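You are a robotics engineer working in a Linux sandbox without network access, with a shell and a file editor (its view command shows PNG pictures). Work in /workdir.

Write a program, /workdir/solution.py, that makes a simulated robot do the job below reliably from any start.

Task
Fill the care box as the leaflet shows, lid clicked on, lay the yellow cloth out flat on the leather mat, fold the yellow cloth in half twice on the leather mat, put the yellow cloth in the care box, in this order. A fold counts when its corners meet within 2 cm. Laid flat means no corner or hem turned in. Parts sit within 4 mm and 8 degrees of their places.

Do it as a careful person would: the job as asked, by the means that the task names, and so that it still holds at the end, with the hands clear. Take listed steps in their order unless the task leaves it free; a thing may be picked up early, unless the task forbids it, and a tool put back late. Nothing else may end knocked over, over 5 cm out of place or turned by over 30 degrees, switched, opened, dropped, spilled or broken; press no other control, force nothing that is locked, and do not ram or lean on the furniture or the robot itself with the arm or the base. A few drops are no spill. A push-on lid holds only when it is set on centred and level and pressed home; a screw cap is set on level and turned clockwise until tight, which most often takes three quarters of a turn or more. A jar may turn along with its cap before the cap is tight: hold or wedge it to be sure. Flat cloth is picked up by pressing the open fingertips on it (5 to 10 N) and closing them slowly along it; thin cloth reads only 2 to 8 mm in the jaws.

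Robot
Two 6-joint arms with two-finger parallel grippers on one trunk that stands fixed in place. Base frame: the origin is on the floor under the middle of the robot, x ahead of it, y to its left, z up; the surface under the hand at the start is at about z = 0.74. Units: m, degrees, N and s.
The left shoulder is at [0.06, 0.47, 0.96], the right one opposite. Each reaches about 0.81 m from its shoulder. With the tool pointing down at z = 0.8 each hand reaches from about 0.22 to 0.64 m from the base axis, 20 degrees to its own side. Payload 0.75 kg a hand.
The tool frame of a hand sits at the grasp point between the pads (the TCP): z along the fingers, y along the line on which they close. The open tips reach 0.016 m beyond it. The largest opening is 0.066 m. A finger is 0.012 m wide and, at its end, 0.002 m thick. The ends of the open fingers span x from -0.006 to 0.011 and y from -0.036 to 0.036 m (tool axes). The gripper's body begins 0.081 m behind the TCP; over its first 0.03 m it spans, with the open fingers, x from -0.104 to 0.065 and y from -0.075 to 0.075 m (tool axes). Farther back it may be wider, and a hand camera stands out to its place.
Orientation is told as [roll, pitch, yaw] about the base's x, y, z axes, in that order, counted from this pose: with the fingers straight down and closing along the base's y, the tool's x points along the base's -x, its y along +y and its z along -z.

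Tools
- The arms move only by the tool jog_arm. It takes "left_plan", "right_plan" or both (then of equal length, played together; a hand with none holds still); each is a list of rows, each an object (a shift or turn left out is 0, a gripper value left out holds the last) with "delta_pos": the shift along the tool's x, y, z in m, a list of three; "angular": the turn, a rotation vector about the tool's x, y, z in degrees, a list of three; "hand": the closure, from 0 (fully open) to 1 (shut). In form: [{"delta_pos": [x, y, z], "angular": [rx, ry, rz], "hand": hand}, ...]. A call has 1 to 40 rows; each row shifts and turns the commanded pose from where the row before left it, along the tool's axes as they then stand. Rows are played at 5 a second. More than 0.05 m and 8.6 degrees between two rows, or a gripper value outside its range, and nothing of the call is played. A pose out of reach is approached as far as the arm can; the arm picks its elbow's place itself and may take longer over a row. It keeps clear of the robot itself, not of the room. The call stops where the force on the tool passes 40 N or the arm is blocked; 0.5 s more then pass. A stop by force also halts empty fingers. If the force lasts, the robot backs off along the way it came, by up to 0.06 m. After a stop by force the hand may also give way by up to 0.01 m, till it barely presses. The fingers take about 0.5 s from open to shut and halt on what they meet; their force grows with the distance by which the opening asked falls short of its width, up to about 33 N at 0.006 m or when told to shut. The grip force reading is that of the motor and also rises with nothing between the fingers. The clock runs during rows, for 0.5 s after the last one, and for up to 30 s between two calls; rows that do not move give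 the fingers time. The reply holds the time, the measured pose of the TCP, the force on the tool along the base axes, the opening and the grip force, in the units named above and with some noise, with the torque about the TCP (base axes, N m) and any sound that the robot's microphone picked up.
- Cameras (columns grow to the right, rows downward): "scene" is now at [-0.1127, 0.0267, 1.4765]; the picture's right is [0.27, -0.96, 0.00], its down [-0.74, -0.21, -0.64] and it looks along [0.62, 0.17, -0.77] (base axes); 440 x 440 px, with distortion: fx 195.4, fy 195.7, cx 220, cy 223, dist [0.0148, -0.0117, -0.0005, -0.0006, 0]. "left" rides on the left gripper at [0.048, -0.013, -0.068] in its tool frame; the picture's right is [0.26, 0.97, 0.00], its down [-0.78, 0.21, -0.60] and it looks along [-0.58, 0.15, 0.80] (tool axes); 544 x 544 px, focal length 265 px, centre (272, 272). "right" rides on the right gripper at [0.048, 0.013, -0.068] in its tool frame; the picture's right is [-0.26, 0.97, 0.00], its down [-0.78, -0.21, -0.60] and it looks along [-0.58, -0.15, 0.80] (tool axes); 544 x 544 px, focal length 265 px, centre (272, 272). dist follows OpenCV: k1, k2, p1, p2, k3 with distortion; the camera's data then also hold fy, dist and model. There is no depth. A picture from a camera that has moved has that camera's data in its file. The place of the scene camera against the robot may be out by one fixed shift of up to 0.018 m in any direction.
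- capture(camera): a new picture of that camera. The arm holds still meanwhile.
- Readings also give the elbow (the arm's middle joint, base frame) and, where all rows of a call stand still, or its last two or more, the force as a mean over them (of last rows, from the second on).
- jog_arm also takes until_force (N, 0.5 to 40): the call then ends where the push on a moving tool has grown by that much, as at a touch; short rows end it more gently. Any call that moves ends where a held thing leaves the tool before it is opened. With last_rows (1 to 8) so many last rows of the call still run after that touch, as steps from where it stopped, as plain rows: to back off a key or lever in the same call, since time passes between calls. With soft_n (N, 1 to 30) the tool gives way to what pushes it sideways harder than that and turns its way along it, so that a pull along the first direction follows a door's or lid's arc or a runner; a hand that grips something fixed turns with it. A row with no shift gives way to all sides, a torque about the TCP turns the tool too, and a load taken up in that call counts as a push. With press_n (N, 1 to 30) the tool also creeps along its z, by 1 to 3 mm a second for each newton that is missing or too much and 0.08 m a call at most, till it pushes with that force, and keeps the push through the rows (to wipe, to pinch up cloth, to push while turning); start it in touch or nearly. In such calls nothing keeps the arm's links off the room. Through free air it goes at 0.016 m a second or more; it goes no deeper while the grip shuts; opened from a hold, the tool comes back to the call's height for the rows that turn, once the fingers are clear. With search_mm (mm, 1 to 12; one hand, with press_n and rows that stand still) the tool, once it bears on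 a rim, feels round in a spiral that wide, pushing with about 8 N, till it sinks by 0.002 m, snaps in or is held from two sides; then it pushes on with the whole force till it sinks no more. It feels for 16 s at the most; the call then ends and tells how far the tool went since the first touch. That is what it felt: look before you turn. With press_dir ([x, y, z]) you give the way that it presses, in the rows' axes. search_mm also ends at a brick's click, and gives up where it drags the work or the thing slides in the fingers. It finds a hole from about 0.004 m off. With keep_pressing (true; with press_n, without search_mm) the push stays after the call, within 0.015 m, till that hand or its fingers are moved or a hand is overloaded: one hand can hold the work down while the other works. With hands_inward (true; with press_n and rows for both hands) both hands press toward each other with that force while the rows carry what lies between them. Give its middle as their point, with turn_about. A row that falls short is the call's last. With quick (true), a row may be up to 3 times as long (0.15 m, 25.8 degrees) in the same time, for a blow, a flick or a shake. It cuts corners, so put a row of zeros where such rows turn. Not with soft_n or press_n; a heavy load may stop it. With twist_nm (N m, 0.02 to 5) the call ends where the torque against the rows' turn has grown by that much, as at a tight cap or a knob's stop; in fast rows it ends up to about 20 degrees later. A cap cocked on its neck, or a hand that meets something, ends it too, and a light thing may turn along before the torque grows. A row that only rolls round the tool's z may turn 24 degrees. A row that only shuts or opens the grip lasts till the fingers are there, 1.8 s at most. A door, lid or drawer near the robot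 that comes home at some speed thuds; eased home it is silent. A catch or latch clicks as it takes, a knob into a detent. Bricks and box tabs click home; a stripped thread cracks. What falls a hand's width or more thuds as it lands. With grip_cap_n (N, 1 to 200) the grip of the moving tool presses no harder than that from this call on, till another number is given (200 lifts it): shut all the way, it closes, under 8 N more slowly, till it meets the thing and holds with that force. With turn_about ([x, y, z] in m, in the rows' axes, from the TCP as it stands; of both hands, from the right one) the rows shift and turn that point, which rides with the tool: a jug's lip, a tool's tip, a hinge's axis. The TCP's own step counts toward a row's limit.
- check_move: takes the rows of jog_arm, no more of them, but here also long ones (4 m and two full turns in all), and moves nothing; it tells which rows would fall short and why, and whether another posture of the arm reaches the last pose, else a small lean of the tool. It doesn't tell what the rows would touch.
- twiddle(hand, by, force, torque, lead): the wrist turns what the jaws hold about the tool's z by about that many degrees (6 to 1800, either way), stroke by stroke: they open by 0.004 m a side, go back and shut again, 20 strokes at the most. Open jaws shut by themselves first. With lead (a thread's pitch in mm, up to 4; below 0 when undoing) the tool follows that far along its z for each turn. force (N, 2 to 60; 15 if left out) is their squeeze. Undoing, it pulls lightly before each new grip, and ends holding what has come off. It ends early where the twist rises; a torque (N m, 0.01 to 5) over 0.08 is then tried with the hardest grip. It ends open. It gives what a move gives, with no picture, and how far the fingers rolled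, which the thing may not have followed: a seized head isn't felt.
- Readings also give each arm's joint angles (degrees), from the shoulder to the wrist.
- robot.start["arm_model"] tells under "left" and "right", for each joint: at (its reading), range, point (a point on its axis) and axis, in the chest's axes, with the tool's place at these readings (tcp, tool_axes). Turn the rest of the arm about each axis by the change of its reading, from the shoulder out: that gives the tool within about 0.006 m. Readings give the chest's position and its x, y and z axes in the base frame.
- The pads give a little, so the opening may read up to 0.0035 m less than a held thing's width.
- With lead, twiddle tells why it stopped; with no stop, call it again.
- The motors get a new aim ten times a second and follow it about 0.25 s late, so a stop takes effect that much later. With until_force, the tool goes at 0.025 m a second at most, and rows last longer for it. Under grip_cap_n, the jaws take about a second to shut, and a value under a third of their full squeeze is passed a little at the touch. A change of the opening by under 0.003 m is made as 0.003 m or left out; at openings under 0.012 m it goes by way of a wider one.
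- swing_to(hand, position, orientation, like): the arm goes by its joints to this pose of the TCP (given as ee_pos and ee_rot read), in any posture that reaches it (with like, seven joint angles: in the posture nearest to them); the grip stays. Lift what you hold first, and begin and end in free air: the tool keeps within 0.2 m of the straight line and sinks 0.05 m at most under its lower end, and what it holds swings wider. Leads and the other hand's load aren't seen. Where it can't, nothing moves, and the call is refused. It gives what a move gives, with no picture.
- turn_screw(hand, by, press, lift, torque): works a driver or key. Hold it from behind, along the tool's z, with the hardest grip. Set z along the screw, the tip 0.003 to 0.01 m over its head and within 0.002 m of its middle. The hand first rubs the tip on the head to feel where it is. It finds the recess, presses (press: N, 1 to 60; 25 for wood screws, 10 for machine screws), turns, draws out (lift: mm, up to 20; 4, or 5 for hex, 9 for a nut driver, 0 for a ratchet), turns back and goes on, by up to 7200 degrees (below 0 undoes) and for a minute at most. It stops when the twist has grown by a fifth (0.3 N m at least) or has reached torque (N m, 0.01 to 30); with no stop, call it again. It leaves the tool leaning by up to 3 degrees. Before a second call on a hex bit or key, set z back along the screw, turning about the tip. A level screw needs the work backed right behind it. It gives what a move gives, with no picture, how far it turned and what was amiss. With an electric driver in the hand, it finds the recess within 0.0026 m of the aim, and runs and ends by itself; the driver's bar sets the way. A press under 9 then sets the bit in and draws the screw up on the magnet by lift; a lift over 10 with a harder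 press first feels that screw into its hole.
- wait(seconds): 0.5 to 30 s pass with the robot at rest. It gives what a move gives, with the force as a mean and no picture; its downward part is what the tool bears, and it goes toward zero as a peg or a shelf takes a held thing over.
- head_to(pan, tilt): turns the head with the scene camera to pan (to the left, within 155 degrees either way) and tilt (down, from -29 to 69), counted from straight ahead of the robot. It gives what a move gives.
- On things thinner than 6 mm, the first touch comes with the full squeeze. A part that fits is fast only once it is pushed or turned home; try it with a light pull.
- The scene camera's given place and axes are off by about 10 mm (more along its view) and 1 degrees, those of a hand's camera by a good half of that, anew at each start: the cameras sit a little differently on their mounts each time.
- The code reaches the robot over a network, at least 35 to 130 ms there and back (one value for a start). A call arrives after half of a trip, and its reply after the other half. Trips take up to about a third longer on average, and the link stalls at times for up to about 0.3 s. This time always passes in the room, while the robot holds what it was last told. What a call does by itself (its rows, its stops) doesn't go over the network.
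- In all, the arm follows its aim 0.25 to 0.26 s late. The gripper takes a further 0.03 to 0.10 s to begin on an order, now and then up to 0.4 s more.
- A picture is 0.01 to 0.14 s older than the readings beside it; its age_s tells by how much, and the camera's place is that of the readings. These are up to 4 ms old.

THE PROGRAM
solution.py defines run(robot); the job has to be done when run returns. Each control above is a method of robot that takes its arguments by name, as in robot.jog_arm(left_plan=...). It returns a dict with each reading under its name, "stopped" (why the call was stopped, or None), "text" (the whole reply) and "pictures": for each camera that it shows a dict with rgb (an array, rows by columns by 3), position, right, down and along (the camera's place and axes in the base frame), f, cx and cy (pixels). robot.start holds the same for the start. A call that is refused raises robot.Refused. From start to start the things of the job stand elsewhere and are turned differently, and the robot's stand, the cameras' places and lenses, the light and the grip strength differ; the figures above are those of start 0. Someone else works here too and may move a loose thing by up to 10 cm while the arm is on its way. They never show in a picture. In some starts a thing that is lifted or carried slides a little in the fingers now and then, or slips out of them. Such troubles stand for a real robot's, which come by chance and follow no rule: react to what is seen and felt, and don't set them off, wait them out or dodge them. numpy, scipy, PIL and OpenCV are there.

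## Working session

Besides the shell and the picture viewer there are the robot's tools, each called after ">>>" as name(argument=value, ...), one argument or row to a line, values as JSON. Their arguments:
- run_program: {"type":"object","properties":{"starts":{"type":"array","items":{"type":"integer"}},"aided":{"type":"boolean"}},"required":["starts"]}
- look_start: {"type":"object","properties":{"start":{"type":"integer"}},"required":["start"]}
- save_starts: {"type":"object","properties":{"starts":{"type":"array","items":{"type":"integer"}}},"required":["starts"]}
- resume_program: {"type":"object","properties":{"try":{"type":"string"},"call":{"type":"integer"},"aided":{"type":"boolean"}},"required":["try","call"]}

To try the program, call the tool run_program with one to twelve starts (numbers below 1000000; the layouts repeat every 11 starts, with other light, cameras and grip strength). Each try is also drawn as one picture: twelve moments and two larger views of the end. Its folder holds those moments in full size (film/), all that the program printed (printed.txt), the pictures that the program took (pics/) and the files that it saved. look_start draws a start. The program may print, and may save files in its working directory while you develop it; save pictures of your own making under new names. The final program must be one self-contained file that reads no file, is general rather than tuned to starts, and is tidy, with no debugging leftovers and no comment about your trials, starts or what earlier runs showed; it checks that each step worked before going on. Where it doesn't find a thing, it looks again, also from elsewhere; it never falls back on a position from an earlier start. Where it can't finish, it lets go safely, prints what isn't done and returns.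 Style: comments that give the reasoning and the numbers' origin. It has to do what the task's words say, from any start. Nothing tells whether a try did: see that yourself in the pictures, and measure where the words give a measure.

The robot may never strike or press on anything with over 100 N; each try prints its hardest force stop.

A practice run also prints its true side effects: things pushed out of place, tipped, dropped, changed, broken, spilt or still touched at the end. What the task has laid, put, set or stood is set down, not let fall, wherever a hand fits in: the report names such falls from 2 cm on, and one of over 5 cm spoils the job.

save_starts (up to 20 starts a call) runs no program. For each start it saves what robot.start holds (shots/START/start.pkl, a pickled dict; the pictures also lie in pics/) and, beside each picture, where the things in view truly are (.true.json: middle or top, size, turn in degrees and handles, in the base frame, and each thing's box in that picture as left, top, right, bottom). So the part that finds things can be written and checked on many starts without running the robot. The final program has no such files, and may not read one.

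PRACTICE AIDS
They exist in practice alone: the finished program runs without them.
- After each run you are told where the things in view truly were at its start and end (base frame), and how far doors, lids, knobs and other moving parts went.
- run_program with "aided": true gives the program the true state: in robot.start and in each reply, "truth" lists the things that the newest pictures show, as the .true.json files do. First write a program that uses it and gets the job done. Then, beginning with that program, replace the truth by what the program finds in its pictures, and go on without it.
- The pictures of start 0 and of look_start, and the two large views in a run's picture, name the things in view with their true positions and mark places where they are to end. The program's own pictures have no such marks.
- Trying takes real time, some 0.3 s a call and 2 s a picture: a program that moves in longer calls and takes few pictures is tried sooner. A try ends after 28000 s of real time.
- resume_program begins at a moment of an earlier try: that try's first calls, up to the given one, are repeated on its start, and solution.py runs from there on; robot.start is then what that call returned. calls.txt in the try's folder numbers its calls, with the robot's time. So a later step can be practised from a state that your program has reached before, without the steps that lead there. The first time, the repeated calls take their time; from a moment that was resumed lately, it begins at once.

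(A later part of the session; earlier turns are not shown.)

```bash
cd /workdir; cat src/i_cloth.py | head -420
```

```text
# ----------------------------------------------------------------------------
# Handling the cloth
# ----------------------------------------------------------------------------
PRESS_REACH = 0.575      # a hand that presses needs some bend left in its arm
LEFT_PINCH_REACH = 0.7
FARTHEST = 0.725         # from the shoulder, along the table; farther off, a hand leans by over 45 degrees
GATHER = 0.044           # the least opening that raises a pleat: narrower, the cloth stays flat
INSIDE = 0.011           # from a hem to the fingers' middle
SLACK = 0.004            # left in the hem between the hands, so that it is not torn out of them
SQUEEZE = 15             # well over the friction of the pressed fingertips


class Cloth:
    """Lays the cloth out, folds it twice and puts it into the box."""

    def __init__(self, body, eyes):
        self.body, self.eyes = body, eyes
        self.z = eyes.mat[2] + 0.001
        # The cloth's place: on the mat's near right part, where both hands reach its sides.
        self.middle = at_height(eyes.mat, self.z) - [0.025, np.clip(eyes.mat[1] - 0.177, 0, 0.035), 0]
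        self.shape = "heap"

    # -- single moves ------------------------------------------------------------
    def carried(self, hand, point, yaw):
        """The most upright pose with the fingertips at a point."""
        return at_tips(point, self.body.arms[hand].leaning(np.asarray(point), yaw))

    def touching(self, hand, point, yaw, least=0.0, level=True):
        """The pose with the fingertips' lowest edge on a point."""
        axes = self.body.arms[hand].leaning(point, yaw, level, least, PRESS_REACH)
        pos, axes = at_tips(point, axes)
        return pos + 0.0045 * np.clip(axes[2, 0] / 0.15, -1, 1) * axes[:, 0], axes

    def come_down(self, hand, pose, opening, within=0.001):
        body = self.body
        if body.travel(hand, *raised(pose, 0.03), opening=opening) or body.move(hand, raised(pose, 0.012), step=0.02):
            raise Miss("the hand's way was blocked")
        body.settle(hand, within=within, tries=3)
        if body.move(hand, raised(pose, 0.001), step=0.01):
            raise Miss("the fingers met something hard")

    def holds(self, hand):
        return 0.0007 < self.body.width(hand) < 0.025

    def seat(self, hand, pose, opening, within, force=7):
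        """Presses the open fingertips on the cloth; again, if the joints give way along their closing line."""
        body, (pos, axes) = self.body, pose
        # Pressing tips the hand away from the shoulder by a degree, which would unload the farther finger.
        aim = at_tips(pos + axes @ PAD, rot(np.radians(0.7) * np.cross(UP, heading(body.arms[hand].outward(pos)))) @ axes)
        for _ in range(3):
            self.come_down(hand, aim, opening)
            body.press(hand, force, [{}] * 5)
            miss = at_height(body.pose(hand)[0] - pose[0], 0)
            if abs(miss @ pose[1][:, 1]) < within:
                break
            aim = aim[0] - miss, aim[1]
        note("   pinch", hand, (1000 * (body.pose(hand)[0] - pose[0])).round(1), round(attitude_parts(pose[1])[1]), _)

    def gather(self, hand, start, end, shift, force, squeeze):
        """Closes the pressed fingers slowly from one opening to another, while the hand shifts."""
        body = self.body
        (pos, axes), steps = body.aim[hand], np.linspace(0, 1, 1 + int(np.ceil((start - end) / 0.0072)))[1:]
        rows = body.rows(hand, [(pos + t * shift, axes) for t in steps])
        for row, t in zip(rows, steps):
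            row["hand"] = 1 - (start + t * (end - start)) / MAX_OPEN
        stopped = body.press(hand, force, rows + [{}], grip_cap_n=squeeze)
        # A pleat that settles reads as a slip, and ends the call before the fingers are shut.
        if not end and (stopped or body.width(hand) > 0.006):
            body.press(hand, force, [{"hand": 1.0}, {}, {}], grip_cap_n=200)
        note("   width", body.width(hand))

    def tipped(self, pose, inward, slope):
        """The pose, rolled so that the outer one of the open fingers is the lower one."""
        return at_tips(pose[0] + pose[1] @ PAD, rot(slope * np.cross(inward, UP)) @ pose[1])

    def pinch(self, hand, pose, within=0.0013, force=7):
        """Raises a pleat of the top layer and grips it."""
        self.seat(hand, pose, GATHER, within, force)
        self.gather(hand, GATHER, 0.0, np.zeros(3), force, SQUEEZE)
        return self.holds(hand)

    def plough(self, edge, inward, step, opening):
        """Grips all layers at an edge; a pinch from above takes only the top one.

        One finger stands still on the cloth and pins its layers.  The other, lower by
        `step`, comes along the mat and ploughs the edge up against it.
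        """
        pose = self.touching("left", at_height(edge, self.z + step / 2) + (opening / 2 - 0.005) * inward,
                             wrap(bearing(inward) + 90, 180))
        self.seat("left", self.tipped(pose, inward, step / opening), opening, 0.0013, 7)
        self.gather("left", opening, 0.0, 0.6 * opening * inward, 7, 200)
        return self.holds("left")

    def give_up_grip(self, hand):
        self.body.shift(hand, 0.035 * UP, step=0.015)
        self.body.set_opening([hand], MAX_OPEN, grip_cap_n=200)

    def rub(self, hand, force, *way, step=0.006):
        """Presses on where the hand stands, and goes on pressing through some poses."""
        body, poses = self.body, []
        body.press(hand, force + 3, [{}] * 4)   # the joints' friction may pass for a lighter touch
        for pose in way:
            poses += body.line(hand, poses[-1] if poses else body.aim[hand], pose, step, turn=6)
        body.press(hand, force, body.rows(hand, poses))

    def carry(self, *way, step=0.02):
        """Moves the hands that hold the cloth through {hand: pose} way points."""
        body, hands = self.body, list(way[0])
        for _ in range(2):                      # a row may fall short at a joint's limit; the rest of the way is tried again
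            if len(hands) == 2:
                body.move_both(*way, step=step)
            else:
                body.move(hands[0], *(goal[hands[0]] for goal in way), step=step)
            if not all(self.holds(hand) for hand in hands):
                raise Miss("the cloth slipped")
            if not (body.state["stopped"] or body.short):
                return
            way = way[np.argmin([norm(goal[hands[0]][0] - body.aim[hands[0]][0]) for goal in way]):]
        raise Miss("the hand's way was blocked")

    def let_go(self, hands, opening, back, rise=0.05):
        """Opens the fingers slowly, draws them out along their length, and rises upright."""
        body, plans = self.body, {}
        body.set_opening(hands, opening, 3)
        for hand in hands:
            start = pos, axes = body.aim[hand]
            out = pos - back * axes[:, 2], axes
            above = self.carried(hand, out[0] + axes @ PAD + rise * UP, attitude_parts(axes)[0])
            plans[hand] = body.rows(hand, body.line(hand, start, out, 0.01) + body.line(hand, out, above, 0.02))
        body.play(plans)
        body.set_opening(hands, MAX_OPEN, grip_cap_n=200)

    def unhand(self, hand, outward):
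        """Lets go of a hem that stands up between leaning fingers.

        The lower finger backs away level, so that the hem slides down its face and is not dragged.
        """
        body = self.body
        pos, axes = body.aim[hand]
        apart = axes[:, 1] * np.sign(axes[:, 1] @ outward)
        body.set_opening([hand], 0.012)         # opening reads as a slip, and would end the next call
        widths = np.linspace(0.012, 0.06, 6)
        rows = body.rows(hand, [(pos + w / 2 * (apart - 2 * apart[2] * UP), axes) for w in widths])
        for row, width in zip(rows, widths):
            row["hand"] = 1 - width / MAX_OPEN
        if body.play({hand: rows + [{}]}):
            body.set_opening([hand], widths[-1], 2)
        body.shift(hand, 0.05 * UP, step=0.015)
        body.set_opening([hand], MAX_OPEN, grip_cap_n=200)

    def smooth(self, sheet):
        """Holds the folded cloth down near its middle corner, and strokes its layers out to the opposite one."""
        body, way = self.body, unit(sheet.ahead + sheet.left)
        start = at_height(sheet.corners[0] + 0.02 * way, self.z + 0.004)
        away = at_height(start - body.arms["right"].shoulder, 0)
        if norm(away) > FARTHEST + 0.003:
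            self.slide(sheet.centre, sheet.centre - (norm(away) - FARTHEST + 0.012) * unit(away), 0)
            return self.smooth(self.look(sheet.centre - 0.02 * sheet.left, 0.28, 0.004))
        corner = start + 0.185 * way
        body.travel("left", *at_tips(corner + 0.08 * UP, attitude(bearing(way))))
        self.come_down("right", self.touching("right", start, bearing(away)), 0.012, within=0.003)
        body.press("right", 10, [{}] * 4)
        note("   pin", (1000 * (body.fingertips("right") - start)).round(), round(attitude_parts(body.aim["right"][1])[1]))
        axes = attitude(bearing(way), 12, bearing(-way))
        self.come_down("left", at_tips(corner - 0.075 * way, axes), 0.03, within=0.002)
        self.rub("left", 2, at_tips(corner + 0.005 * way, axes))
        body.shift("left", 0.04 * UP, step=0.015)
        body.shift("right", 0.04 * UP, step=0.015)
        body.set_opening(HANDS, MAX_OPEN)
        return self.look(sheet.centre, 0.28, 0.004)

    def slide(self, start, end, yaw, turn=0.0):
        """Shifts and turns the folded cloth under the open fingertips: its layers cling to each other."""
        self.come_down("left", at_tips(start + 0.002 * UP, attitude(yaw)), MAX_OPEN, within=0.002)
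        self.rub("left", 4, *(at_tips(start + t * (end - start) + 0.003 * UP, attitude(yaw + t * turn)) for t in (0.5, 1)))
        self.body.shift("left", 0.04 * UP, step=0.015)

    # -- looking -----------------------------------------------------------------
    def rough_look(self, park=True):
        if park:
            self.body.park()
        return Sheet([self.eyes.shoot("scene")], Area((0.22, -0.45), (0.72, 0.68), 0.003), self.z + 0.005)

    def look(self, target, distance, height=0.0):
        """The outline from two sides or more, so that the fingers hide none of it."""
        self.body.park("right")
        views, area = [], Area.around(target, 0.6 * distance, 0.001)
        for count, (nearer, farther, yaw, tilt) in enumerate(((0.1, 1.14, -95, 12), (0, 1, 0, -4), (0, 1.1, -45, 4))):
            view = self.eyes.look("left", target - [nearer * distance, 0, 0], farther * distance, yaw, tilt=tilt)
            views += [view] if view else []
            sheet = Sheet(views, area, self.z + height) if count and views else None
            if sheet and not sheet.hidden:
                break
            if count: note("   hidden")
        if not sheet:
            raise Miss("the cloth is not to be seen")
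        return sheet

    def close_look(self, hand, place):
        """The corner at a place, seen from above by the hand that is to pinch it; failing that, any tip there."""
        found = []
        for turn in (0, -45, 45):
            view = self.eyes.look(hand, place, 0.22, self.body.arms[hand].outward(place) + turn)
            found += seen_corners(view, Area.around(place, 0.12, 0.0007), self.z) if view else []
            found = sorted((corner for corner in found if norm(corner.tip - place) < (0.075 if corner.square else 0.03)),
                           key=lambda corner: (not corner.square, norm(corner.tip - place)))
            if found and found[0].square:
                break
        if not found:
            raise Miss("a corner of the cloth was lost from sight")
        return found[0]

    def corners(self, hand, target):
        """The square corners that lie low, anticlockwise.  A raised fold may look like one, so heights are triangulated."""
        seen, tips = [], []
        for turn in (-75, 0, 75):
            view = self.eyes.look(hand, target, 0.32, self.body.arms[hand].outward(target) + turn)
            seen += [(corner, view) for corner in (seen_corners(view, Area.around(target, 0.27, 0.001), self.z) if view else [])]
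        for first, _ in seen:
            same = [(corner, view) for corner, view in seen if norm(corner.tip - first.tip) < 0.02]
            if len({id(view) for corner, view in same if corner.square}) > 1:
                tip = meeting_point([(view.pos, corner.tip) for corner, view in same])
                if abs(tip[2] - self.z) < 0.009 and all(norm(tip - other) > 0.03 for other in tips):
                    tips.append(at_height(tip, self.z))
        note("   tips", [(1000 * tip[:2]).round().tolist() for tip in tips])
        return sorted(tips, key=lambda tip: bearing(tip - target))

    # -- laying out --------------------------------------------------------------
    def take(self, hand, place, slope=0.0, margin=0.0):
        """Pinches a corner by the hem that is to be the cloth's side.  Returns the hand's yaw against that hem.

        `slope` is the cloth's rise from the corner inwards, and `margin` how far its top layer may be set back.
        """
        arm = self.body.arms[hand]
        for attempt, (deeper, force) in enumerate(((0.0, 9), (0.0, 11), (0.006, 14))):
            corner = self.close_look(hand, place)
            hems = corner.hems[::-1] if hand == "left" else corner.hems
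            if attempt and norm(corner.tip - place) > 0.008:    # it went along with the finger that bore the load
                slope += 0.02 * np.sign((place - corner.tip) @ hems[0])
            place = corner.tip
            note("   take", hand, (1000 * corner.tip[:2]).round().tolist(), corner.square, [round(bearing(h)) for h in hems])
            for along, across in (hems, hems[::-1]):            # by the other hem only if the arm has to
                point = place + (GATHER / 2 + 0.007 + deeper + margin) * along + (INSIDE + 0.003 + deeper) * across
                yaw = bearing(along) + 90 * arm.sign            # this way round, the camera ends on the outside
                pose = self.touching(hand, point, yaw + 180 * (abs(wrap(yaw - arm.outward(point))) > 140))
                yaw, tilt, _ = attitude_parts(pose[1])
                if tilt < 45 and arm.reaches(*pose):
                    if self.pinch(hand, self.tipped(pose, along, slope), within=0.004, force=force):
                        return wrap(yaw - bearing(hems[0]))
                    self.give_up_grip(hand)
                    break
            else:
                break
        raise Miss("a corner of the cloth was not gripped")

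    def bring(self, hand, *way):
        """Carries the cloth through (point, yaw) way points."""
        self.carry(*({hand: self.carried(hand, point, yaw)} for point, yaw in way))

    def take_pair(self, left, right, slope=0.0, margin=0.0):
        """Takes two neighbouring corners as they lie."""
        body = self.body
        body.park("right")
        yaws = {"left": self.take("left", left, slope, margin)}
        apart = at_height(left - right, 0)
        if norm(apart) < 0.25:                  # the slack of the hem lets it go out of the other hand's way
            tips, axes = body.fingertips("left"), body.aim["left"][1]
            self.carry({"left": at_tips(tips + 0.03 * UP, axes)},
                       {"left": at_tips(tips + [0.025, 0.26 - norm(apart), 0.05], axes)})
        return {"right": self.take("right", right, 0.0, margin), **yaws}

    def draw_out(self, tip):
        """Trails the cloth onto the mat by one of its tips, which lays other corners open."""
        body = self.body
        hand = "left" if norm((tip - body.arms["left"].shoulder)[:2]) < LEFT_PINCH_REACH else "right"
        body.park()
        self.take(hand, tip)
        tips, yaw = body.fingertips(hand), attitude_parts(body.aim[hand][1])[0]
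        if hand == "right":                     # just so far that the left hand reaches it
            way = [tips + 0.04 * UP, at_height([np.clip(tips[0], 0.32, 0.42), min(tips[1] + 0.1, 0.0)], self.z + 0.02)]
        else:
            way = [tips + 0.2 * UP] + [self.middle + shift for shift in ([0.03, -0.14, 0.42], [0.03, -0.2, 0.36], [-0.08, 0.13, 0.025])]
        self.bring(hand, *((point, yaw) for point in way))
        self.let_go([hand], 0.03, 0.0)
        self.shape = "heap"

    def get_pair(self):
        """Gets hold of two neighbouring corners, however the cloth lies."""
        sheet = self.rough_look()
        note("rough", sheet.centre, round(sheet.share, 2), self.shape)
        if self.shape == "strip" and 0.4 < sheet.share < 0.62:         # its open corners are turned to the robot
            self.shape = "sheet"
            sheet = self.turn_to(self.look(sheet.centre, 0.36, 0.001), self.middle, 180, 0)
            return self.take_pair(sheet.corners[3], sheet.corners[0], margin=np.clip(2 * sheet.sides[::2].max() - 0.29, 0, 0.03))
        for _ in range(4):
            tips = self.corners("right" if sheet.centre[1] < self.middle[1] - 0.16 else "left", sheet.centre)
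            # A folded cloth's outline has corners that are none of its own; a heap's or a spread one's has not.
            heaped = self.shape == "heap"
            pairs = [(left, right) for left, right in zip(tips, tips[1:] + tips[:1]) if (heaped or sheet.share > 0.8)
                     and (0.15 if heaped else 0.25) < norm(right - left) < 0.32 and -120 < bearing(right - left) < -10]
            pair = min(pairs, key=lambda pair: pair[0][0] + pair[1][0], default=None)
            if pair and norm((pair[0] - self.body.arms["left"].shoulder)[:2]) < LEFT_PINCH_REACH:
                return self.take_pair(*pair, slope=0.02 * heaped)
            self.draw_out(pair[0] if pair else max(tips or sheet.corners, key=lambda tip: tip[0] + tip[1]))
            sheet = self.rough_look()
        raise Miss("no pair of the cloth's corners was found")

    def spread(self, yaws):
        """Lifts the cloth by two neighbouring corners and lays it on the mat, towards the robot."""
        body = self.body
        note("   yaws", yaws)
        apart = CLOTH_SIDE - 2 * (INSIDE + 0.002) - SLACK
        edge = self.middle - [CLOTH_SIDE / 2, 0, 0]

        def both(ahead, height, aside=0.0, narrower=0.0):
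            return {hand: self.carried(hand, edge + [ahead, aside + side * (apart - narrower) / 2, height], yaws[hand])
                    for hand, side in zip(HANDS, (1, -1))}

        aside = min(np.mean([body.fingertips(hand)[1] for hand in HANDS]) - edge[1], 0)
        self.carry({hand: raised(body.aim[hand], 0.05) for hand in HANDS},
                   both(0.065, 0.26, 0.8 * aside, 0.03), both(0.105, 0.36, 0.45 * aside, 0.01), both(0.245, 0.31), step=0.025)
        self.carry(both(0.29, 0.275), both(0.17, 0.19), both(0.05, 0.1), both(-0.018, 0.055), both(-0.04, 0.02))
        self.shape, lying = "sheet", self.rough_look(park=False).share
        note("   lying", round(lying, 2))
        if lying < 0.25:                        # bunched up under the hands, it would slide off the table
            self.carry(both(0.0, 0.08), both(0.12, 0.04))
            raise Miss("the cloth did not open")
        body.set_opening(HANDS, 0.03, 2)
        body.move_both(both(-0.046, 0.03), both(-0.04, 0.08), step=0.015)
        body.set_opening(HANDS, MAX_OPEN, grip_cap_n=200)

    def draw_back(self):
        """Draws the cloth to its place by the middle of its far hem."""
        for inside, opening in ((0.012, 0.0), (0.028, MAX_OPEN), (0.028, MAX_OPEN)):
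            sheet = self.look(self.middle - [0.02, 0, 0], 0.42)
            start = sheet.edge((sheet.corners[1] + sheet.corners[2]) / 2, sheet.ahead) - inside * sheet.ahead
            end = self.middle + [CLOTH_SIDE / 2 - inside, 0, 0]
            if norm(start - end) < 0.022 or sheet.share < 0.65:
                break
            self.come_down("left", self.touching("left", start, 0, level=opening > 0), opening, within=0.002)
            self.rub("left", 4, raised(self.touching("left", end, 0, level=opening > 0), 0.001))
            self.body.shift("left", 0.03 * UP, step=0.015)
            self.body.set_opening(["left"], MAX_OPEN)
        return sheet

    def stretch(self, sheet, pull=0.007):
        """Pulls the cloth taut from its near left to its far right corner."""
        body, ends = self.body, {}
        now, wanted = unit(sheet.corners[3] - sheet.corners[1]), heading(135)
        for hand, corner, side, inside in (("left", 3, 1, 0.045), ("right", 1, -1, 0.095)):
            start = sheet.corners[corner] - side * inside * now
            end = self.middle + side * (CLOTH_SIDE / np.sqrt(2) - inside + pull) * wanted
            ends[hand], away = end - start, at_height(start - body.arms[hand].shoulder, 0)
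            start = start - max(norm(away) - FARTHEST, 0) * unit(away)
            self.come_down(hand, self.touching(hand, start, bearing(away)), 0.03, within=0.002)
        for hand in HANDS:
            body.press(hand, 7, [{}] * 4)
        body.move_both({hand: (body.aim[hand][0] + ends[hand], body.aim[hand][1]) for hand in HANDS}, step=0.004)
        body.move_both({hand: raised(body.aim[hand], 0.04) for hand in HANDS}, step=0.015)
        body.set_opening(HANDS, MAX_OPEN)
        return self.look(self.middle, 0.42)

    def is_flat(self, sheet):
        """Slight waves make the outline up to 0.015 smaller than the cloth; a turned-in corner takes 0.02 and more off a side."""
        return sheet.is_rectangle(0.288, 0.288, 0.014) and sheet.angles.max() < 120 and sheet.share > 0.93

    def lay_out(self):
        """Works on the cloth, from whatever state, till it lies flat at its place."""
        for _ in range(6):
            try:
                self.spread(self.get_pair())
                sheet = self.draw_back()
                tell("flat", sheet)
                for _ in range(2 * (sheet.share > 0.85)):
                    sheet = self.stretch(sheet)
                    tell("taut", sheet)
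                    if self.is_flat(sheet):
                        return sheet
            except Miss as miss:
                self.recover(miss)
        raise Trouble("the cloth does not lie flat")

    def recover(self, miss):
        """Lowers what the hands still hold of the cloth, and lets go."""
        print(f"{miss}; trying again")
        body, plans = self.body, {}
        for hand in HANDS:
            if self.holds(hand):
                low = self.carried(hand, at_height(body.fingertips(hand), self.z + 0.03), attitude_parts(body.aim[hand][1])[0])
                plans[hand] = body.rows(hand, body.line(hand, body.aim[hand], low, 0.02))
        if plans:
            body.play(plans)
        body.back_off(*HANDS)

    # -- folding -----------------------------------------------------------------
    def side_grips(self, sheet):
        """The middles of the left and right sides, and the way from the right one to the left one."""
        corners = sheet.corners
        middles = {"right": (corners[0] + corners[1]) / 2, "left": (corners[2] + corners[3]) / 2}
        left = unit(middles["left"] - middles["right"])
        return sheet.edge(middles["left"], left), sheet.edge(middles["right"], -left), left

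    def ridge(self, held):
        """Returns the poses in which the hands carry the cloth's middle line, by shift, height and lean.

        `held` are the poses in which they pinched its ends.
        """
        near = np.cross(UP, unit(at_height(held["left"][0] - held["right"][0], 0)))

        def both(nearer, height, lean):
            poses = {}
            for hand, (pos, axes) in held.items():
                arm, tips = self.body.arms[hand], pos + TIP * axes[:, 2] + nearer * near + height * UP
                axes = rot(np.radians(lean) * np.cross(UP, near)) @ axes
                for _ in range(20):             # leant back towards the shoulder as far as the reach asks
                    if arm.stretch(tips - TIP * axes[:, 2], axes) > arm.REACH:
                        axes = rot(np.radians(1) * np.cross(heading(arm.outward(tips)), UP)) @ axes
                poses[hand] = tips - TIP * axes[:, 2], axes
            return poses
        return both
```

>>> run_program(
  starts=[22,23,24,25,26,27,28,29,30,31,32,33],
  aided=true,
)

```text
start 22: the program ran to its end; ended at 798 s after 561 calls; force stops 0; side effects: none; picture: runs/160_start22/film.png
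truly, at the start (base frame, m): care box middle [0.435, 0.389, 0.753], turned -28.0 degrees; polish tin middle [0.567, -0.036, 0.759], turned -91.0 degrees; polish brush middle [0.638, -0.176, 0.757], turned 76.0 degrees; polish tin lid middle [0.513, -0.116, 0.745], turned -83.0 degrees; yellow cloth middle [0.389, -0.132, 0.758], its own corners [[0.358, -0.022, 0.741], [0.364, -0.124, 0.741], [0.49, -0.229, 0.741], [0.319, -0.151, 0.741]], 24% lying open; leather mat top [0.455, 0.195, 0.742], turned -90.0 degrees; care box top [0.418, 0.357, 0.747], turned -28.0 degrees; long candle arm middle [0.31, -0.595, 0.769], turned -90.0 degrees; candlestick foot middle [0.49, -0.595, 0.819], turned -90.0 degrees; drip pan middle [0.41, -0.355, 0.745], turned -90.0 degrees; drip pan middle [0.315, -0.355, 0.745], turned -90.0 degrees
truly, at the end (base frame, m): care box middle [0.456, 0.504, 0.751], turned -90.0 degrees; polish tin middle [0.562, 0.57, 0.764], turned -31.0 degrees; polish brush middle [0.563, 0.459, 0.764], turned 90.0 degrees; polish tin lid middle [0.562, 0.57, 0.78], turned -14.0 degrees; yellow cloth middle [0.419, 0.498, 0.748], its own corners [[0.499, 0.433, 0.747], [0.496, 0.434, 0.749], [0.492, 0.433, 0.749], [0.497, 0.433, 0.746]], 25% lying open; leather mat top [0.455, 0.195, 0.742], turned -90.0 degrees; care box top [0.419, 0.504, 0.745], turned -90.0 degrees; drip pan middle [0.315, -0.355, 0.745], turned -90.0 degrees; flat offcut middle [0.265, 0.752, 0.888], turned -173.0 degrees; drip pan middle [0.41, -0.355, 0.745], turned -90.0 degrees; long candle arm middle [0.31, -0.595, 0.769], turned -90.0 degrees; drip pan middle [0.315, -0.26, 0.745], turned -90.0 degrees; drip pan middle [0.41, -0.26, 0.745], turned -90.0 degrees; drip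 pan middle [0.5, -0.307, 0.745], turned -90.0 degrees; candlestick foot middle [0.49, -0.595, 0.819], turned -90.0 degrees; large forged hook middle [0.07, 0.73, 0.883], turned -172.0 degrees

start 23: the program ran to its end; ended at 723 s after 536 calls; force stops 0; side effects: none; picture: runs/160_start23/film.png
truly, at the start (base frame, m): care box middle [0.424, 0.459, 0.752], turned 81.0 degrees; polish tin middle [0.517, -0.023, 0.759], turned -69.0 degrees; polish brush middle [0.651, -0.134, 0.757], turned 77.0 degrees; polish tin lid middle [0.557, -0.11, 0.745], turned 173.0 degrees; yellow cloth middle [0.389, -0.132, 0.758], its own corners [[0.358, -0.022, 0.741], [0.364, -0.124, 0.741], [0.49, -0.228, 0.741], [0.319, -0.151, 0.741]], 24% lying open; leather mat top [0.455, 0.195, 0.742], turned -90.0 degrees; care box top [0.461, 0.453, 0.746], turned 81.0 degrees; drip pan middle [0.315, -0.26, 0.745], turned -90.0 degrees; drip pan middle [0.41, -0.26, 0.745], turned -90.0 degrees; drip pan middle [0.315, -0.355, 0.745], turned -90.0 degrees
truly, at the end (base frame, m): care box middle [0.457, 0.503, 0.751], turned -92.0 degrees; polish tin middle [0.564, 0.566, 0.764], turned -7.0 degrees; polish brush middle [0.561, 0.457, 0.762], turned 88.0 degrees; polish tin lid middle [0.564, 0.566, 0.78], turned -118.0 degrees; yellow cloth middle [0.424, 0.503, 0.749], its own corners [[0.506, 0.454, 0.747], [0.478, 0.45, 0.75], [0.497, 0.435, 0.748], [0.501, 0.445, 0.746]], 25% lying open; leather mat top [0.455, 0.195, 0.742], turned -90.0 degrees; care box top [0.42, 0.504, 0.745], turned -92.0 degrees; drip pan middle [0.315, -0.355, 0.745], turned -90.0 degrees; flat offcut middle [0.265, 0.752, 0.888], turned -173.0 degrees;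 drip pan middle [0.41, -0.355, 0.745], turned -90.0 degrees; long candle arm middle [0.31, -0.595, 0.769], turned -90.0 degrees; drip pan middle [0.315, -0.26, 0.745], turned -90.0 degrees; drip pan middle [0.41, -0.26, 0.745], turned -90.0 degrees; drip pan middle [0.5, -0.307, 0.745], turned -90.0 degrees; candlestick foot middle [0.49, -0.595, 0.819], turned -90.0 degrees; large forged hook middle [0.07, 0.73, 0.883], turned -172.0 degrees

start 24: the program ran to its end; ended at 1803 s after 1103 calls; force stops 0; side effects: none; picture: runs/160_start24/film.png
truly, at the start (base frame, m): care box middle [0.457, 0.382, 0.753], turned 84.0 degrees; polish tin middle [0.476, -0.088, 0.759], turned -104.0 degrees; polish brush middle [0.615, -0.075, 0.757], turned -3.0 degrees; polish tin lid middle [0.607, -0.167, 0.745], turned 68.0 degrees; yellow cloth middle [0.389, -0.132, 0.758], its own corners [[0.358, -0.022, 0.741], [0.364, -0.124, 0.741], [0.49, -0.229, 0.741], [0.319, -0.151, 0.741]], 24% lying open; leather mat top [0.455, 0.195, 0.742], turned -90.0 degrees; care box top [0.494, 0.378, 0.747], turned 84.0 degrees; drip pan middle [0.315, -0.26, 0.745], turned -90.0 degrees; drip pan middle [0.41, -0.26, 0.745], turned -90.0 degrees; drip pan middle [0.315, -0.355, 0.745], turned -90.0 degrees
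truly, at the end (base frame, m): care box middle [0.442, 0.5, 0.751], turned -90.0 degrees; polish brush middle [0.546, 0.454, 0.763], turned 89.0 degrees; polish tin lid middle [0.547, 0.566, 0.78], turned 146.0 degrees; yellow cloth middle [0.374, 0.18, 0.753], its own corners [[0.36, 0.332, 0.743], [0.366, 0.219, 0.758], [0.445, 0.045, 0.743], [0.441, 0.137, 0.743]], 34% lying open; leather mat top [0.455, 0.195, 0.742], turned -90.0 degrees; care box top [0.405, 0.501, 0.745], turned -90.0 degrees; flat offcut middle [0.265, 0.752, 0.888], turned -173.0 degrees; drip pan middle [0.315, -0.355, 0.745], turned -90.0 degrees; drip pan middle [0.41, -0.355, 0.745], turned -90.0 degrees; long candle arm middle [0.31, -0.595, 0.769], turned -90.0 degrees; drip pan middle [0.315, -0.26, 0.745], turned -90.0 degrees; drip pan middle [0.41, -0.26, 0.745], turned -90.0 degrees; large forged hook middle [0.07, 0.73, 0.883], turned -172.0 degrees; drip pan middle [0.5, -0.307, 0.745], turned -90.0 degrees; candlestick foot middle [0.49, -0.595, 0.819], turned -90.0 degrees; short candle arm middle [0.585, -0.32, 0.767], turned -90.0 degrees
Trouble('the cloth does not lie flat')

start 25: the program ran to its end; ended at 764 s after 566 calls; force stops 0; side effects: none; picture: runs/160_start25/film.png
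truly, at the start (base frame, m): care box middle [0.387, 0.442, 0.752], turned -178.0 degrees; polish tin middle [0.661, 0.179, 0.76], turned -9.0 degrees; polish brush middle [0.559, -0.066, 0.757], turned -2.0 degrees; polish tin lid middle [0.614, -0.151, 0.745], turned 100.0 degrees; yellow cloth middle [0.389, -0.132, 0.758], its own corners [[0.358, -0.022, 0.741], [0.364, -0.124, 0.741], [0.49, -0.229, 0.741], [0.319, -0.151, 0.741]], 24% lying open; leather mat top [0.455, 0.195, 0.742], turned -90.0 degrees; care box top [0.385, 0.479, 0.746], turned -178.0 degrees; drip pan middle [0.315, -0.26, 0.745], turned -90.0 degrees; drip pan middle [0.41, -0.26, 0.745], turned -90.0 degrees
truly, at the end (base frame, m): care box middle [0.457, 0.503, 0.751], turned -90.0 degrees; polish tin middle [0.563, 0.569, 0.764], turned 13.0 degrees; polish brush middle [0.562, 0.463, 0.764], turned 89.0 degrees; polish tin lid middle [0.563, 0.569, 0.78], turned 169.0 degrees; yellow cloth middle [0.411, 0.496, 0.748], its own corners [[0.498, 0.431, 0.746], [0.432, 0.489, 0.747], [0.466, 0.427, 0.747], [0.496, 0.429, 0.746]], 28% lying open; leather mat top [0.455, 0.195, 0.742], turned -90.0 degrees; care box top [0.42, 0.503, 0.745], turned -90.0 degrees; drip pan middle [0.315, -0.355, 0.745], turned -90.0 degrees; flat offcut middle [0.265, 0.752, 0.888], turned -173.0 degrees; drip pan middle [0.41, -0.355, 0.745], turned -90.0 degrees; long candle arm middle [0.31, -0.595, 0.769], turned -90.0 degrees; drip pan middle [0.315, -0.26, 0.745], turned -90.0 degrees; drip pan middle [0.41, -0.26, 0.745], turned -90.0 degrees; drip pan middle [0.5, -0.307, 0.745], turned -90.0 degrees; candlestick foot middle [0.49, -0.595, 0.819], turned -90.0 degrees; large forged hook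 middle [0.07, 0.73, 0.883], turned -172.0 degrees

start 26: the program ran to its end; ended at 714 s after 548 calls; force stops 0; side effects: none; picture: runs/160_start26/film.png
truly, at the start (base frame, m): care box middle [0.489, 0.428, 0.752], turned -101.0 degrees; polish tin middle [0.465, -0.044, 0.759], turned -2.0 degrees; polish brush middle [0.68, -0.155, 0.757], turned -9.0 degrees; polish tin lid middle [0.568, -0.142, 0.745], turned 91.0 degrees; yellow cloth middle [0.389, -0.132, 0.758], its own corners [[0.358, -0.022, 0.741], [0.364, -0.124, 0.741], [0.49, -0.229, 0.741], [0.319, -0.151, 0.741]], 24% lying open; leather mat top [0.455, 0.195, 0.742], turned -90.0 degrees; care box top [0.453, 0.435, 0.746], turned -101.0 degrees; long candle arm middle [0.31, -0.595, 0.769], turned -90.0 degrees; candlestick foot middle [0.49, -0.595, 0.819], turned -90.0 degrees; drip pan middle [0.315, -0.355, 0.745], turned -90.0 degrees; drip pan middle [0.41, -0.355, 0.745], turned -90.0 degrees; care kit leaflet middle [0.796, 0.173, 0.873], turned -96.0 degrees; candlestick leaflet middle [0.779, -0.595, 0.873], turned -90.0 degrees
truly, at the end (base frame, m): care box middle [0.443, 0.502, 0.751], turned -91.0 degrees; polish tin middle [0.549, 0.567, 0.764], turned 60.0 degrees; polish brush middle [0.548, 0.457, 0.763], turned 89.0 degrees; polish tin lid middle [0.549, 0.567, 0.78], turned 165.0 degrees; yellow cloth middle [0.406, 0.508, 0.749], its own corners [[0.48, 0.458, 0.746], [0.507, 0.473, 0.746], [0.488, 0.437, 0.747], [0.468, 0.443, 0.746]], 26% lying open; leather mat top [0.455, 0.195, 0.742], turned -90.0 degrees; care box top [0.406, 0.503, 0.745], turned -91.0 degrees; flat offcut middle [0.265, 0.752, 0.888], turned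 -173.0 degrees; drip pan middle [0.315, -0.355, 0.745], turned -90.0 degrees; drip pan middle [0.41, -0.355, 0.745], turned -90.0 degrees; long candle arm middle [0.31, -0.595, 0.769], turned -90.0 degrees; drip pan middle [0.315, -0.26, 0.745], turned -90.0 degrees; drip pan middle [0.41, -0.26, 0.745], turned -90.0 degrees; drip pan middle [0.5, -0.307, 0.745], turned -90.0 degrees; large forged hook middle [0.07, 0.73, 0.883], turned -172.0 degrees; candlestick foot middle [0.49, -0.595, 0.819], turned -90.0 degrees

start 27: the program ran to its end; ended at 1069 s after 713 calls; force stops 0; side effects: none; picture: runs/160_start27/film.png
truly, at the start (base frame, m): care box middle [0.471, 0.415, 0.753], turned -11.0 degrees; polish tin middle [0.521, -0.056, 0.759], turned 172.0 degrees; polish brush middle [0.608, -0.087, 0.757], turned 102.0 degrees; polish tin lid middle [0.522, -0.142, 0.745], turned 95.0 degrees; yellow cloth middle [0.389, -0.132, 0.758], its own corners [[0.358, -0.022, 0.741], [0.364, -0.124, 0.741], [0.49, -0.228, 0.741], [0.319, -0.151, 0.741]], 24% lying open; leather mat top [0.455, 0.195, 0.742], turned -90.0 degrees; care box top [0.464, 0.378, 0.747], turned -11.0 degrees; drip pan middle [0.315, -0.26, 0.745], turned -90.0 degrees; drip pan middle [0.41, -0.26, 0.745], turned -90.0 degrees; drip pan middle [0.315, -0.355, 0.745], turned -90.0 degrees; drip pan middle [0.41, -0.355, 0.745], turned -90.0 degrees; drip pan middle [0.5, -0.307, 0.745], turned -90.0 degrees
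truly, at the end (base frame, m): care box middle [0.452, 0.503, 0.751], turned -91.0 degrees; polish tin middle [0.559, 0.569, 0.764], turned -122.0 degrees; polish brush middle [0.559, 0.461, 0.764], turned 89.0 degrees; polish tin lid middle [0.559, 0.569, 0.78], turned 166.0 degrees; yellow cloth middle [0.366, 0.219, 0.751], its own corners [[0.275, 0.243, 0.788], [0.448, 0.151, 0.743], [0.331, 0.106, 0.766], [0.347, 0.311, 0.756]], 37% lying open; leather mat top [0.455, 0.195, 0.742], turned -90.0 degrees; care box top [0.415, 0.504, 0.745], turned -91.0 degrees; drip pan middle [0.315, -0.355, 0.745], turned -90.0 degrees; drip pan middle [0.41, -0.355, 0.745], turned -90.0 degrees; long candle arm middle [0.31, -0.595, 0.769], turned -90.0 degrees; drip pan middle [0.315, -0.26, 0.745], turned -90.0 degrees; drip pan middle [0.41, -0.26, 0.745], turned -90.0 degrees; drip pan middle [0.5, -0.307, 0.745], turned -90.0 degrees; candlestick foot middle [0.49, -0.595, 0.819], turned -90.0 degrees; short candle arm middle [0.585, -0.32, 0.767], turned -90.0 degrees; flat offcut middle [0.265, 0.752, 0.888], turned -173.0 degrees
Trouble('the cloth does not lie flat')

start 28: the program ran to its end; ended at 868 s after 644 calls; force stops 0; side effects: none; picture: runs/160_start28/film.png
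truly, at the start (base frame, m): care box middle [0.489, 0.421, 0.753], turned -162.0 degrees; polish tin middle [0.576, -0.02, 0.759], turned -97.0 degrees; polish brush middle [0.676, 0.196, 0.757], turned -101.0 degrees; polish tin lid middle [0.616, -0.114, 0.745], turned -123.0 degrees; yellow cloth middle [0.389, -0.132, 0.758], its own corners [[0.358, -0.022, 0.741], [0.364, -0.124, 0.741], [0.49, -0.229, 0.741], [0.319, -0.151, 0.741]], 24% lying open; leather mat top [0.455, 0.195, 0.742], turned -90.0 degrees; care box top [0.478, 0.456, 0.746], turned -162.0 degrees; long candle arm middle [0.31, -0.595, 0.769], turned -90.0 degrees; candlestick foot middle [0.49, -0.595, 0.819], turned -90.0 degrees; drip pan middle [0.41, -0.355, 0.745], turned -90.0 degrees; drip pan middle [0.315, -0.355, 0.745], turned -90.0 degrees
truly, at the end (base frame, m): care box middle [0.452, 0.505, 0.751], turned -91.0 degrees; polish tin middle [0.558, 0.569, 0.764], turned -36.0 degrees; polish brush middle [0.559, 0.461, 0.764], turned -91.0 degrees; polish tin lid middle [0.558, 0.569, 0.78], turned -50.0 degrees; yellow cloth middle [0.417, 0.497, 0.748], its own corners [[0.495, 0.433, 0.746], [0.494, 0.433, 0.75], [0.485, 0.425, 0.749], [0.492, 0.43, 0.746]], 27% lying open; leather mat top [0.455, 0.195, 0.742], turned -90.0 degrees; care box top [0.416, 0.505, 0.745], turned -91.0 degrees; drip pan middle [0.315, -0.355, 0.745], turned -90.0 degrees; flat offcut middle [0.265, 0.752, 0.888], turned -173.0 degrees; drip pan middle [0.41, -0.355, 0.745], turned -90.0 degrees; drip pan middle [0.315, -0.26, 0.745], turned -90.0 degrees; long candle arm middle [0.31, -0.595, 0.769], turned -90.0 degrees; drip pan middle [0.41, -0.26, 0.745], turned -90.0 degrees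; drip pan middle [0.5, -0.307, 0.745], turned -90.0 degrees; candlestick foot middle [0.49, -0.595, 0.819], turned -90.0 degrees; large forged hook middle [0.07, 0.73, 0.883], turned -172.0 degrees

start 29: the program ran to its end; ended at 1768 s after 1157 calls; force stops 0; side effects: none; picture: runs/160_start29/film.png
truly, at the start (base frame, m): care box middle [0.454, 0.416, 0.753], turned 59.0 degrees; polish tin middle [0.493, -0.046, 0.759], turned -85.0 degrees; polish brush middle [0.628, -0.075, 0.757], turned -74.0 degrees; polish tin lid middle [0.661, 0.113, 0.747], turned 31.0 degrees; yellow cloth middle [0.389, -0.132, 0.758], its own corners [[0.358, -0.022, 0.741], [0.364, -0.124, 0.741], [0.49, -0.229, 0.741], [0.319, -0.151, 0.741]], 24% lying open; leather mat top [0.455, 0.195, 0.742], turned -90.0 degrees; care box top [0.486, 0.397, 0.747], turned 59.0 degrees; long candle arm middle [0.31, -0.595, 0.769], turned -90.0 degrees; candlestick foot middle [0.49, -0.595, 0.819], turned -90.0 degrees; drip pan middle [0.41, -0.355, 0.745], turned -90.0 degrees; drip pan middle [0.315, -0.355, 0.745], turned -90.0 degrees
truly, at the end (base frame, m): care box middle [0.442, 0.504, 0.751], turned -91.0 degrees; polish tin middle [0.548, 0.569, 0.764], turned -24.0 degrees; polish brush middle [0.547, 0.461, 0.763], turned -91.0 degrees; polish tin lid middle [0.548, 0.569, 0.78], turned 61.0 degrees; yellow cloth middle [0.369, 0.12, 0.752], its own corners [[0.478, 0.141, 0.743], [0.33, 0.311, 0.753], [0.473, 0.104, 0.743], [0.319, -0.015, 0.74]], 41% lying open; leather mat top [0.455, 0.195, 0.742], turned -90.0 degrees; care box top [0.405, 0.504, 0.745], turned -91.0 degrees; drip pan middle [0.315, -0.355, 0.745], turned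 -90.0 degrees; drip pan middle [0.41, -0.355, 0.745], turned -90.0 degrees; long candle arm middle [0.31, -0.595, 0.769], turned -90.0 degrees; drip pan middle [0.315, -0.26, 0.745], turned -90.0 degrees; drip pan middle [0.41, -0.26, 0.745], turned -90.0 degrees; drip pan middle [0.5, -0.307, 0.745], turned -90.0 degrees; candlestick foot middle [0.49, -0.595, 0.819], turned -90.0 degrees; short candle arm middle [0.585, -0.32, 0.767], turned -90.0 degrees
Trouble('the cloth does not lie flat')

start 30: the program ran to its end; ended at 1031 s after 739 calls; force stops 0; side effects: none; picture: runs/160_start30/film.png
truly, at the start (base frame, m): care box middle [0.537, 0.444, 0.753], turned -9.0 degrees; polish tin middle [0.483, -0.009, 0.759], turned 81.0 degrees; polish brush middle [0.625, 0.082, 0.759], turned 124.0 degrees; polish tin lid middle [0.615, -0.06, 0.745], turned -85.0 degrees; yellow cloth middle [0.389, -0.082, 0.758], its own corners [[0.358, 0.028, 0.741], [0.364, -0.074, 0.741], [0.49, -0.178, 0.741], [0.319, -0.101, 0.741]], 24% lying open; leather mat top [0.455, 0.245, 0.742], turned -90.0 degrees; care box top [0.531, 0.408, 0.747], turned -9.0 degrees; long candle arm middle [0.31, -0.545, 0.769], turned -90.0 degrees; candlestick foot middle [0.49, -0.545, 0.819], turned -90.0 degrees; care kit leaflet middle [0.805, 0.309, 0.873], turned -87.0 degrees; drip pan middle [0.41, -0.305, 0.745], turned -90.0 degrees; drip pan middle [0.315, -0.305, 0.745], turned -90.0 degrees
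truly, at the end (base frame, m): care box middle [0.457, 0.553, 0.751], turned -90.0 degrees; polish tin middle [0.563, 0.619, 0.764], turned 129.0 degrees; polish brush middle [0.562, 0.513, 0.764], turned 91.0 degrees; polish tin lid middle [0.563, 0.619, 0.78], turned -14.0 degrees; yellow cloth middle [0.353, 0.211, 0.75], its own corners [[0.335, 0.053, 0.761], [0.352, 0.154, 0.743], [0.299, 0.396, 0.754], [0.391, 0.173, 0.749]], 40% lying open; leather mat top [0.455, 0.245, 0.742], turned -90.0 degrees; care box top [0.42, 0.554, 0.745], turned -90.0 degrees; long candle arm middle [0.31, -0.545, 0.769], turned -90.0 degrees; drip pan middle [0.315, -0.305, 0.745], turned -90.0 degrees; drip pan middle [0.41, -0.305, 0.745], turned -90.0 degrees; candlestick foot middle [0.49, -0.545, 0.819], turned -90.0 degrees; drip pan middle [0.315, -0.21, 0.745], turned -90.0 degrees; drip pan middle [0.41, -0.21, 0.745], turned -90.0 degrees; flat offcut middle [0.265, 0.802, 0.888], turned -173.0 degrees; drip pan middle [0.5, -0.257, 0.745], turned -90.0 degrees; short candle arm middle [0.585, -0.27, 0.767], turned -90.0 degrees
Trouble('the cloth does not lie flat')

start 31: the program ran to its end; ended at 880 s after 668 calls; force stops 0; side effects: none; picture: runs/160_start31/film.png
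truly, at the start (base frame, m): care box middle [0.414, 0.419, 0.753], turned 177.0 degrees; polish tin middle [0.59, -0.036, 0.759], turned -91.0 degrees; polish brush middle [0.645, -0.203, 0.757], turned -90.0 degrees; polish tin lid middle [0.522, -0.143, 0.745], turned 49.0 degrees; yellow cloth middle [0.389, -0.132, 0.758], its own corners [[0.358, -0.022, 0.741], [0.364, -0.124, 0.741], [0.49, -0.228, 0.741], [0.319, -0.151, 0.741]], 24% lying open; leather mat top [0.455, 0.195, 0.742], turned -90.0 degrees; care box top [0.416, 0.456, 0.746], turned 177.0 degrees; drip pan middle [0.315, -0.26, 0.745], turned -90.0 degrees; drip pan middle [0.41, -0.26, 0.745], turned -90.0 degrees; drip pan middle [0.315, -0.355, 0.745], turned -90.0 degrees; drip pan middle [0.5, -0.307, 0.745], turned -90.0 degrees; drip pan middle [0.41, -0.355, 0.745], turned -90.0 degrees; care kit leaflet middle [0.77, 0.144, 0.873], turned -89.0 degrees; short candle arm middle [0.585, -0.32, 0.767], turned -90.0 degrees
truly, at the end (base frame, m): care box middle [0.447, 0.503, 0.751], turned -90.0 degrees; polish tin middle [0.553, 0.569, 0.764], turned -23.0 degrees; polish brush middle [0.552, 0.458, 0.763], turned -91.0 degrees; polish tin lid middle [0.553, 0.569, 0.78], turned 120.0 degrees; yellow cloth middle [0.354, 0.199, 0.745], its own corners [[0.491, 0.113, 0.743], [0.347, 0.357, 0.743], [0.361, 0.334, 0.752], [0.475, 0.103, 0.743]], 49% lying open; leather mat top [0.455, 0.195, 0.742], turned -90.0 degrees; drip pan middle [0.315, -0.355, 0.745], turned -90.0 degrees; drip pan middle [0.41, -0.355, 0.745], turned -90.0 degrees; long candle arm middle [0.31, -0.595, 0.769], turned -90.0 degrees; drip pan middle [0.315, -0.26, 0.745], turned -90.0 degrees; drip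 pan middle [0.41, -0.26, 0.745], turned -90.0 degrees; drip pan middle [0.5, -0.307, 0.745], turned -90.0 degrees; candlestick foot middle [0.49, -0.595, 0.819], turned -90.0 degrees; short candle arm middle [0.581, -0.319, 0.767], turned -86.0 degrees
Trouble('the cloth does not lie flat')

start 32: the program ran to its end; ended at 1290 s after 859 calls; force stops 0; side effects: none; picture: runs/160_start32/film.png
truly, at the start (base frame, m): care box middle [0.491, 0.42, 0.753], turned -123.0 degrees; polish tin middle [0.479, -0.052, 0.759], turned 141.0 degrees; polish brush middle [0.599, -0.077, 0.757], turned -94.0 degrees; polish tin lid middle [0.688, -0.198, 0.745], turned -65.0 degrees; yellow cloth middle [0.389, -0.132, 0.758], its own corners [[0.358, -0.022, 0.741], [0.364, -0.124, 0.741], [0.49, -0.229, 0.741], [0.319, -0.151, 0.741]], 24% lying open; leather mat top [0.455, 0.195, 0.742], turned -90.0 degrees; care box top [0.46, 0.441, 0.746], turned -123.0 degrees; long candle arm middle [0.31, -0.595, 0.769], turned -90.0 degrees; candlestick foot middle [0.49, -0.595, 0.819], turned -90.0 degrees
truly, at the end (base frame, m): care box middle [0.451, 0.502, 0.751], turned -90.0 degrees; polish tin middle [0.557, 0.567, 0.764], turned -158.0 degrees; polish brush middle [0.555, 0.457, 0.764], turned -90.0 degrees; polish tin lid middle [0.557, 0.567, 0.78], turned 17.0 degrees; yellow cloth middle [0.374, 0.214, 0.755], its own corners [[0.436, 0.239, 0.743], [0.327, 0.067, 0.767], [0.406, 0.26, 0.748], [0.421, 0.289, 0.748]], 33% lying open; leather mat top [0.455, 0.195, 0.742], turned -90.0 degrees; care box top [0.414, 0.502, 0.745], turned -90.0 degrees; drip pan middle [0.315, -0.355, 0.745], turned -90.0 degrees; drip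 pan middle [0.41, -0.355, 0.745], turned -90.0 degrees; long candle arm middle [0.31, -0.595, 0.769], turned -90.0 degrees; drip pan middle [0.315, -0.26, 0.745], turned -90.0 degrees; drip pan middle [0.408, -0.261, 0.745], turned -90.0 degrees; care kit leaflet middle [0.8, 0.261, 0.873], turned -88.0 degrees; drip pan middle [0.5, -0.307, 0.745], turned -90.0 degrees; candlestick foot middle [0.49, -0.595, 0.819], turned -90.0 degrees; short candle arm middle [0.585, -0.32, 0.767], turned -90.0 degrees
Trouble('the cloth does not lie flat')

start 33: the program ran to its end; ended at 732 s after 553 calls; force stops 0; side effects: none; picture: runs/160_start33/film.png
truly, at the start (base frame, m): care box middle [0.435, 0.389, 0.753], turned -28.0 degrees; polish tin middle [0.567, -0.036, 0.759], turned -91.0 degrees; polish brush middle [0.638, -0.176, 0.757], turned 76.0 degrees; polish tin lid middle [0.513, -0.116, 0.745], turned -83.0 degrees; yellow cloth middle [0.389, -0.132, 0.758], its own corners [[0.358, -0.022, 0.741], [0.364, -0.124, 0.741], [0.49, -0.229, 0.741], [0.319, -0.151, 0.741]], 24% lying open; leather mat top [0.455, 0.195, 0.742], turned -90.0 degrees; care box top [0.418, 0.357, 0.747], turned -28.0 degrees; drip pan middle [0.315, -0.26, 0.745], turned -90.0 degrees; drip pan middle [0.41, -0.26, 0.745], turned -90.0 degrees; care kit leaflet middle [0.791, 0.218, 0.873], turned -81.0 degrees; drip pan middle [0.315, -0.355, 0.745], turned -90.0 degrees; drip pan middle [0.41, -0.355, 0.745], turned -90.0 degrees; drip pan middle [0.5, -0.307, 0.745], turned -90.0 degrees
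truly, at the end (base frame, m): care box middle [0.456, 0.503, 0.751], turned -90.0 degrees; polish tin middle [0.561, 0.569, 0.764], turned -28.0 degrees; polish brush middle [0.563, 0.457, 0.764], turned 90.0 degrees; polish tin lid middle [0.561, 0.569, 0.78], turned -15.0 degrees; yellow cloth middle [0.416, 0.499, 0.749], its own corners [[0.496, 0.436, 0.749], [0.49, 0.432, 0.749], [0.485, 0.43, 0.749], [0.492, 0.437, 0.746]], 25% lying open; leather mat top [0.455, 0.195, 0.742], turned -90.0 degrees; care box top [0.419, 0.503, 0.745], turned -90.0 degrees; flat offcut middle [0.265, 0.752, 0.888], turned -173.0 degrees; drip pan middle [0.315, -0.355, 0.745], turned -90.0 degrees; drip pan middle [0.41, -0.355, 0.745], turned -90.0 degrees; long candle arm middle [0.31, -0.595, 0.769], turned -90.0 degrees; drip pan middle [0.315, -0.26, 0.745], turned -90.0 degrees; drip pan middle [0.41, -0.26, 0.745], turned -90.0 degrees; drip pan middle [0.5, -0.307, 0.745], turned -90.0 degrees; large forged hook middle [0.07, 0.73, 0.883], turned -172.0 degrees; candlestick foot middle [0.49, -0.595, 0.819], turned -90.0 degrees
```

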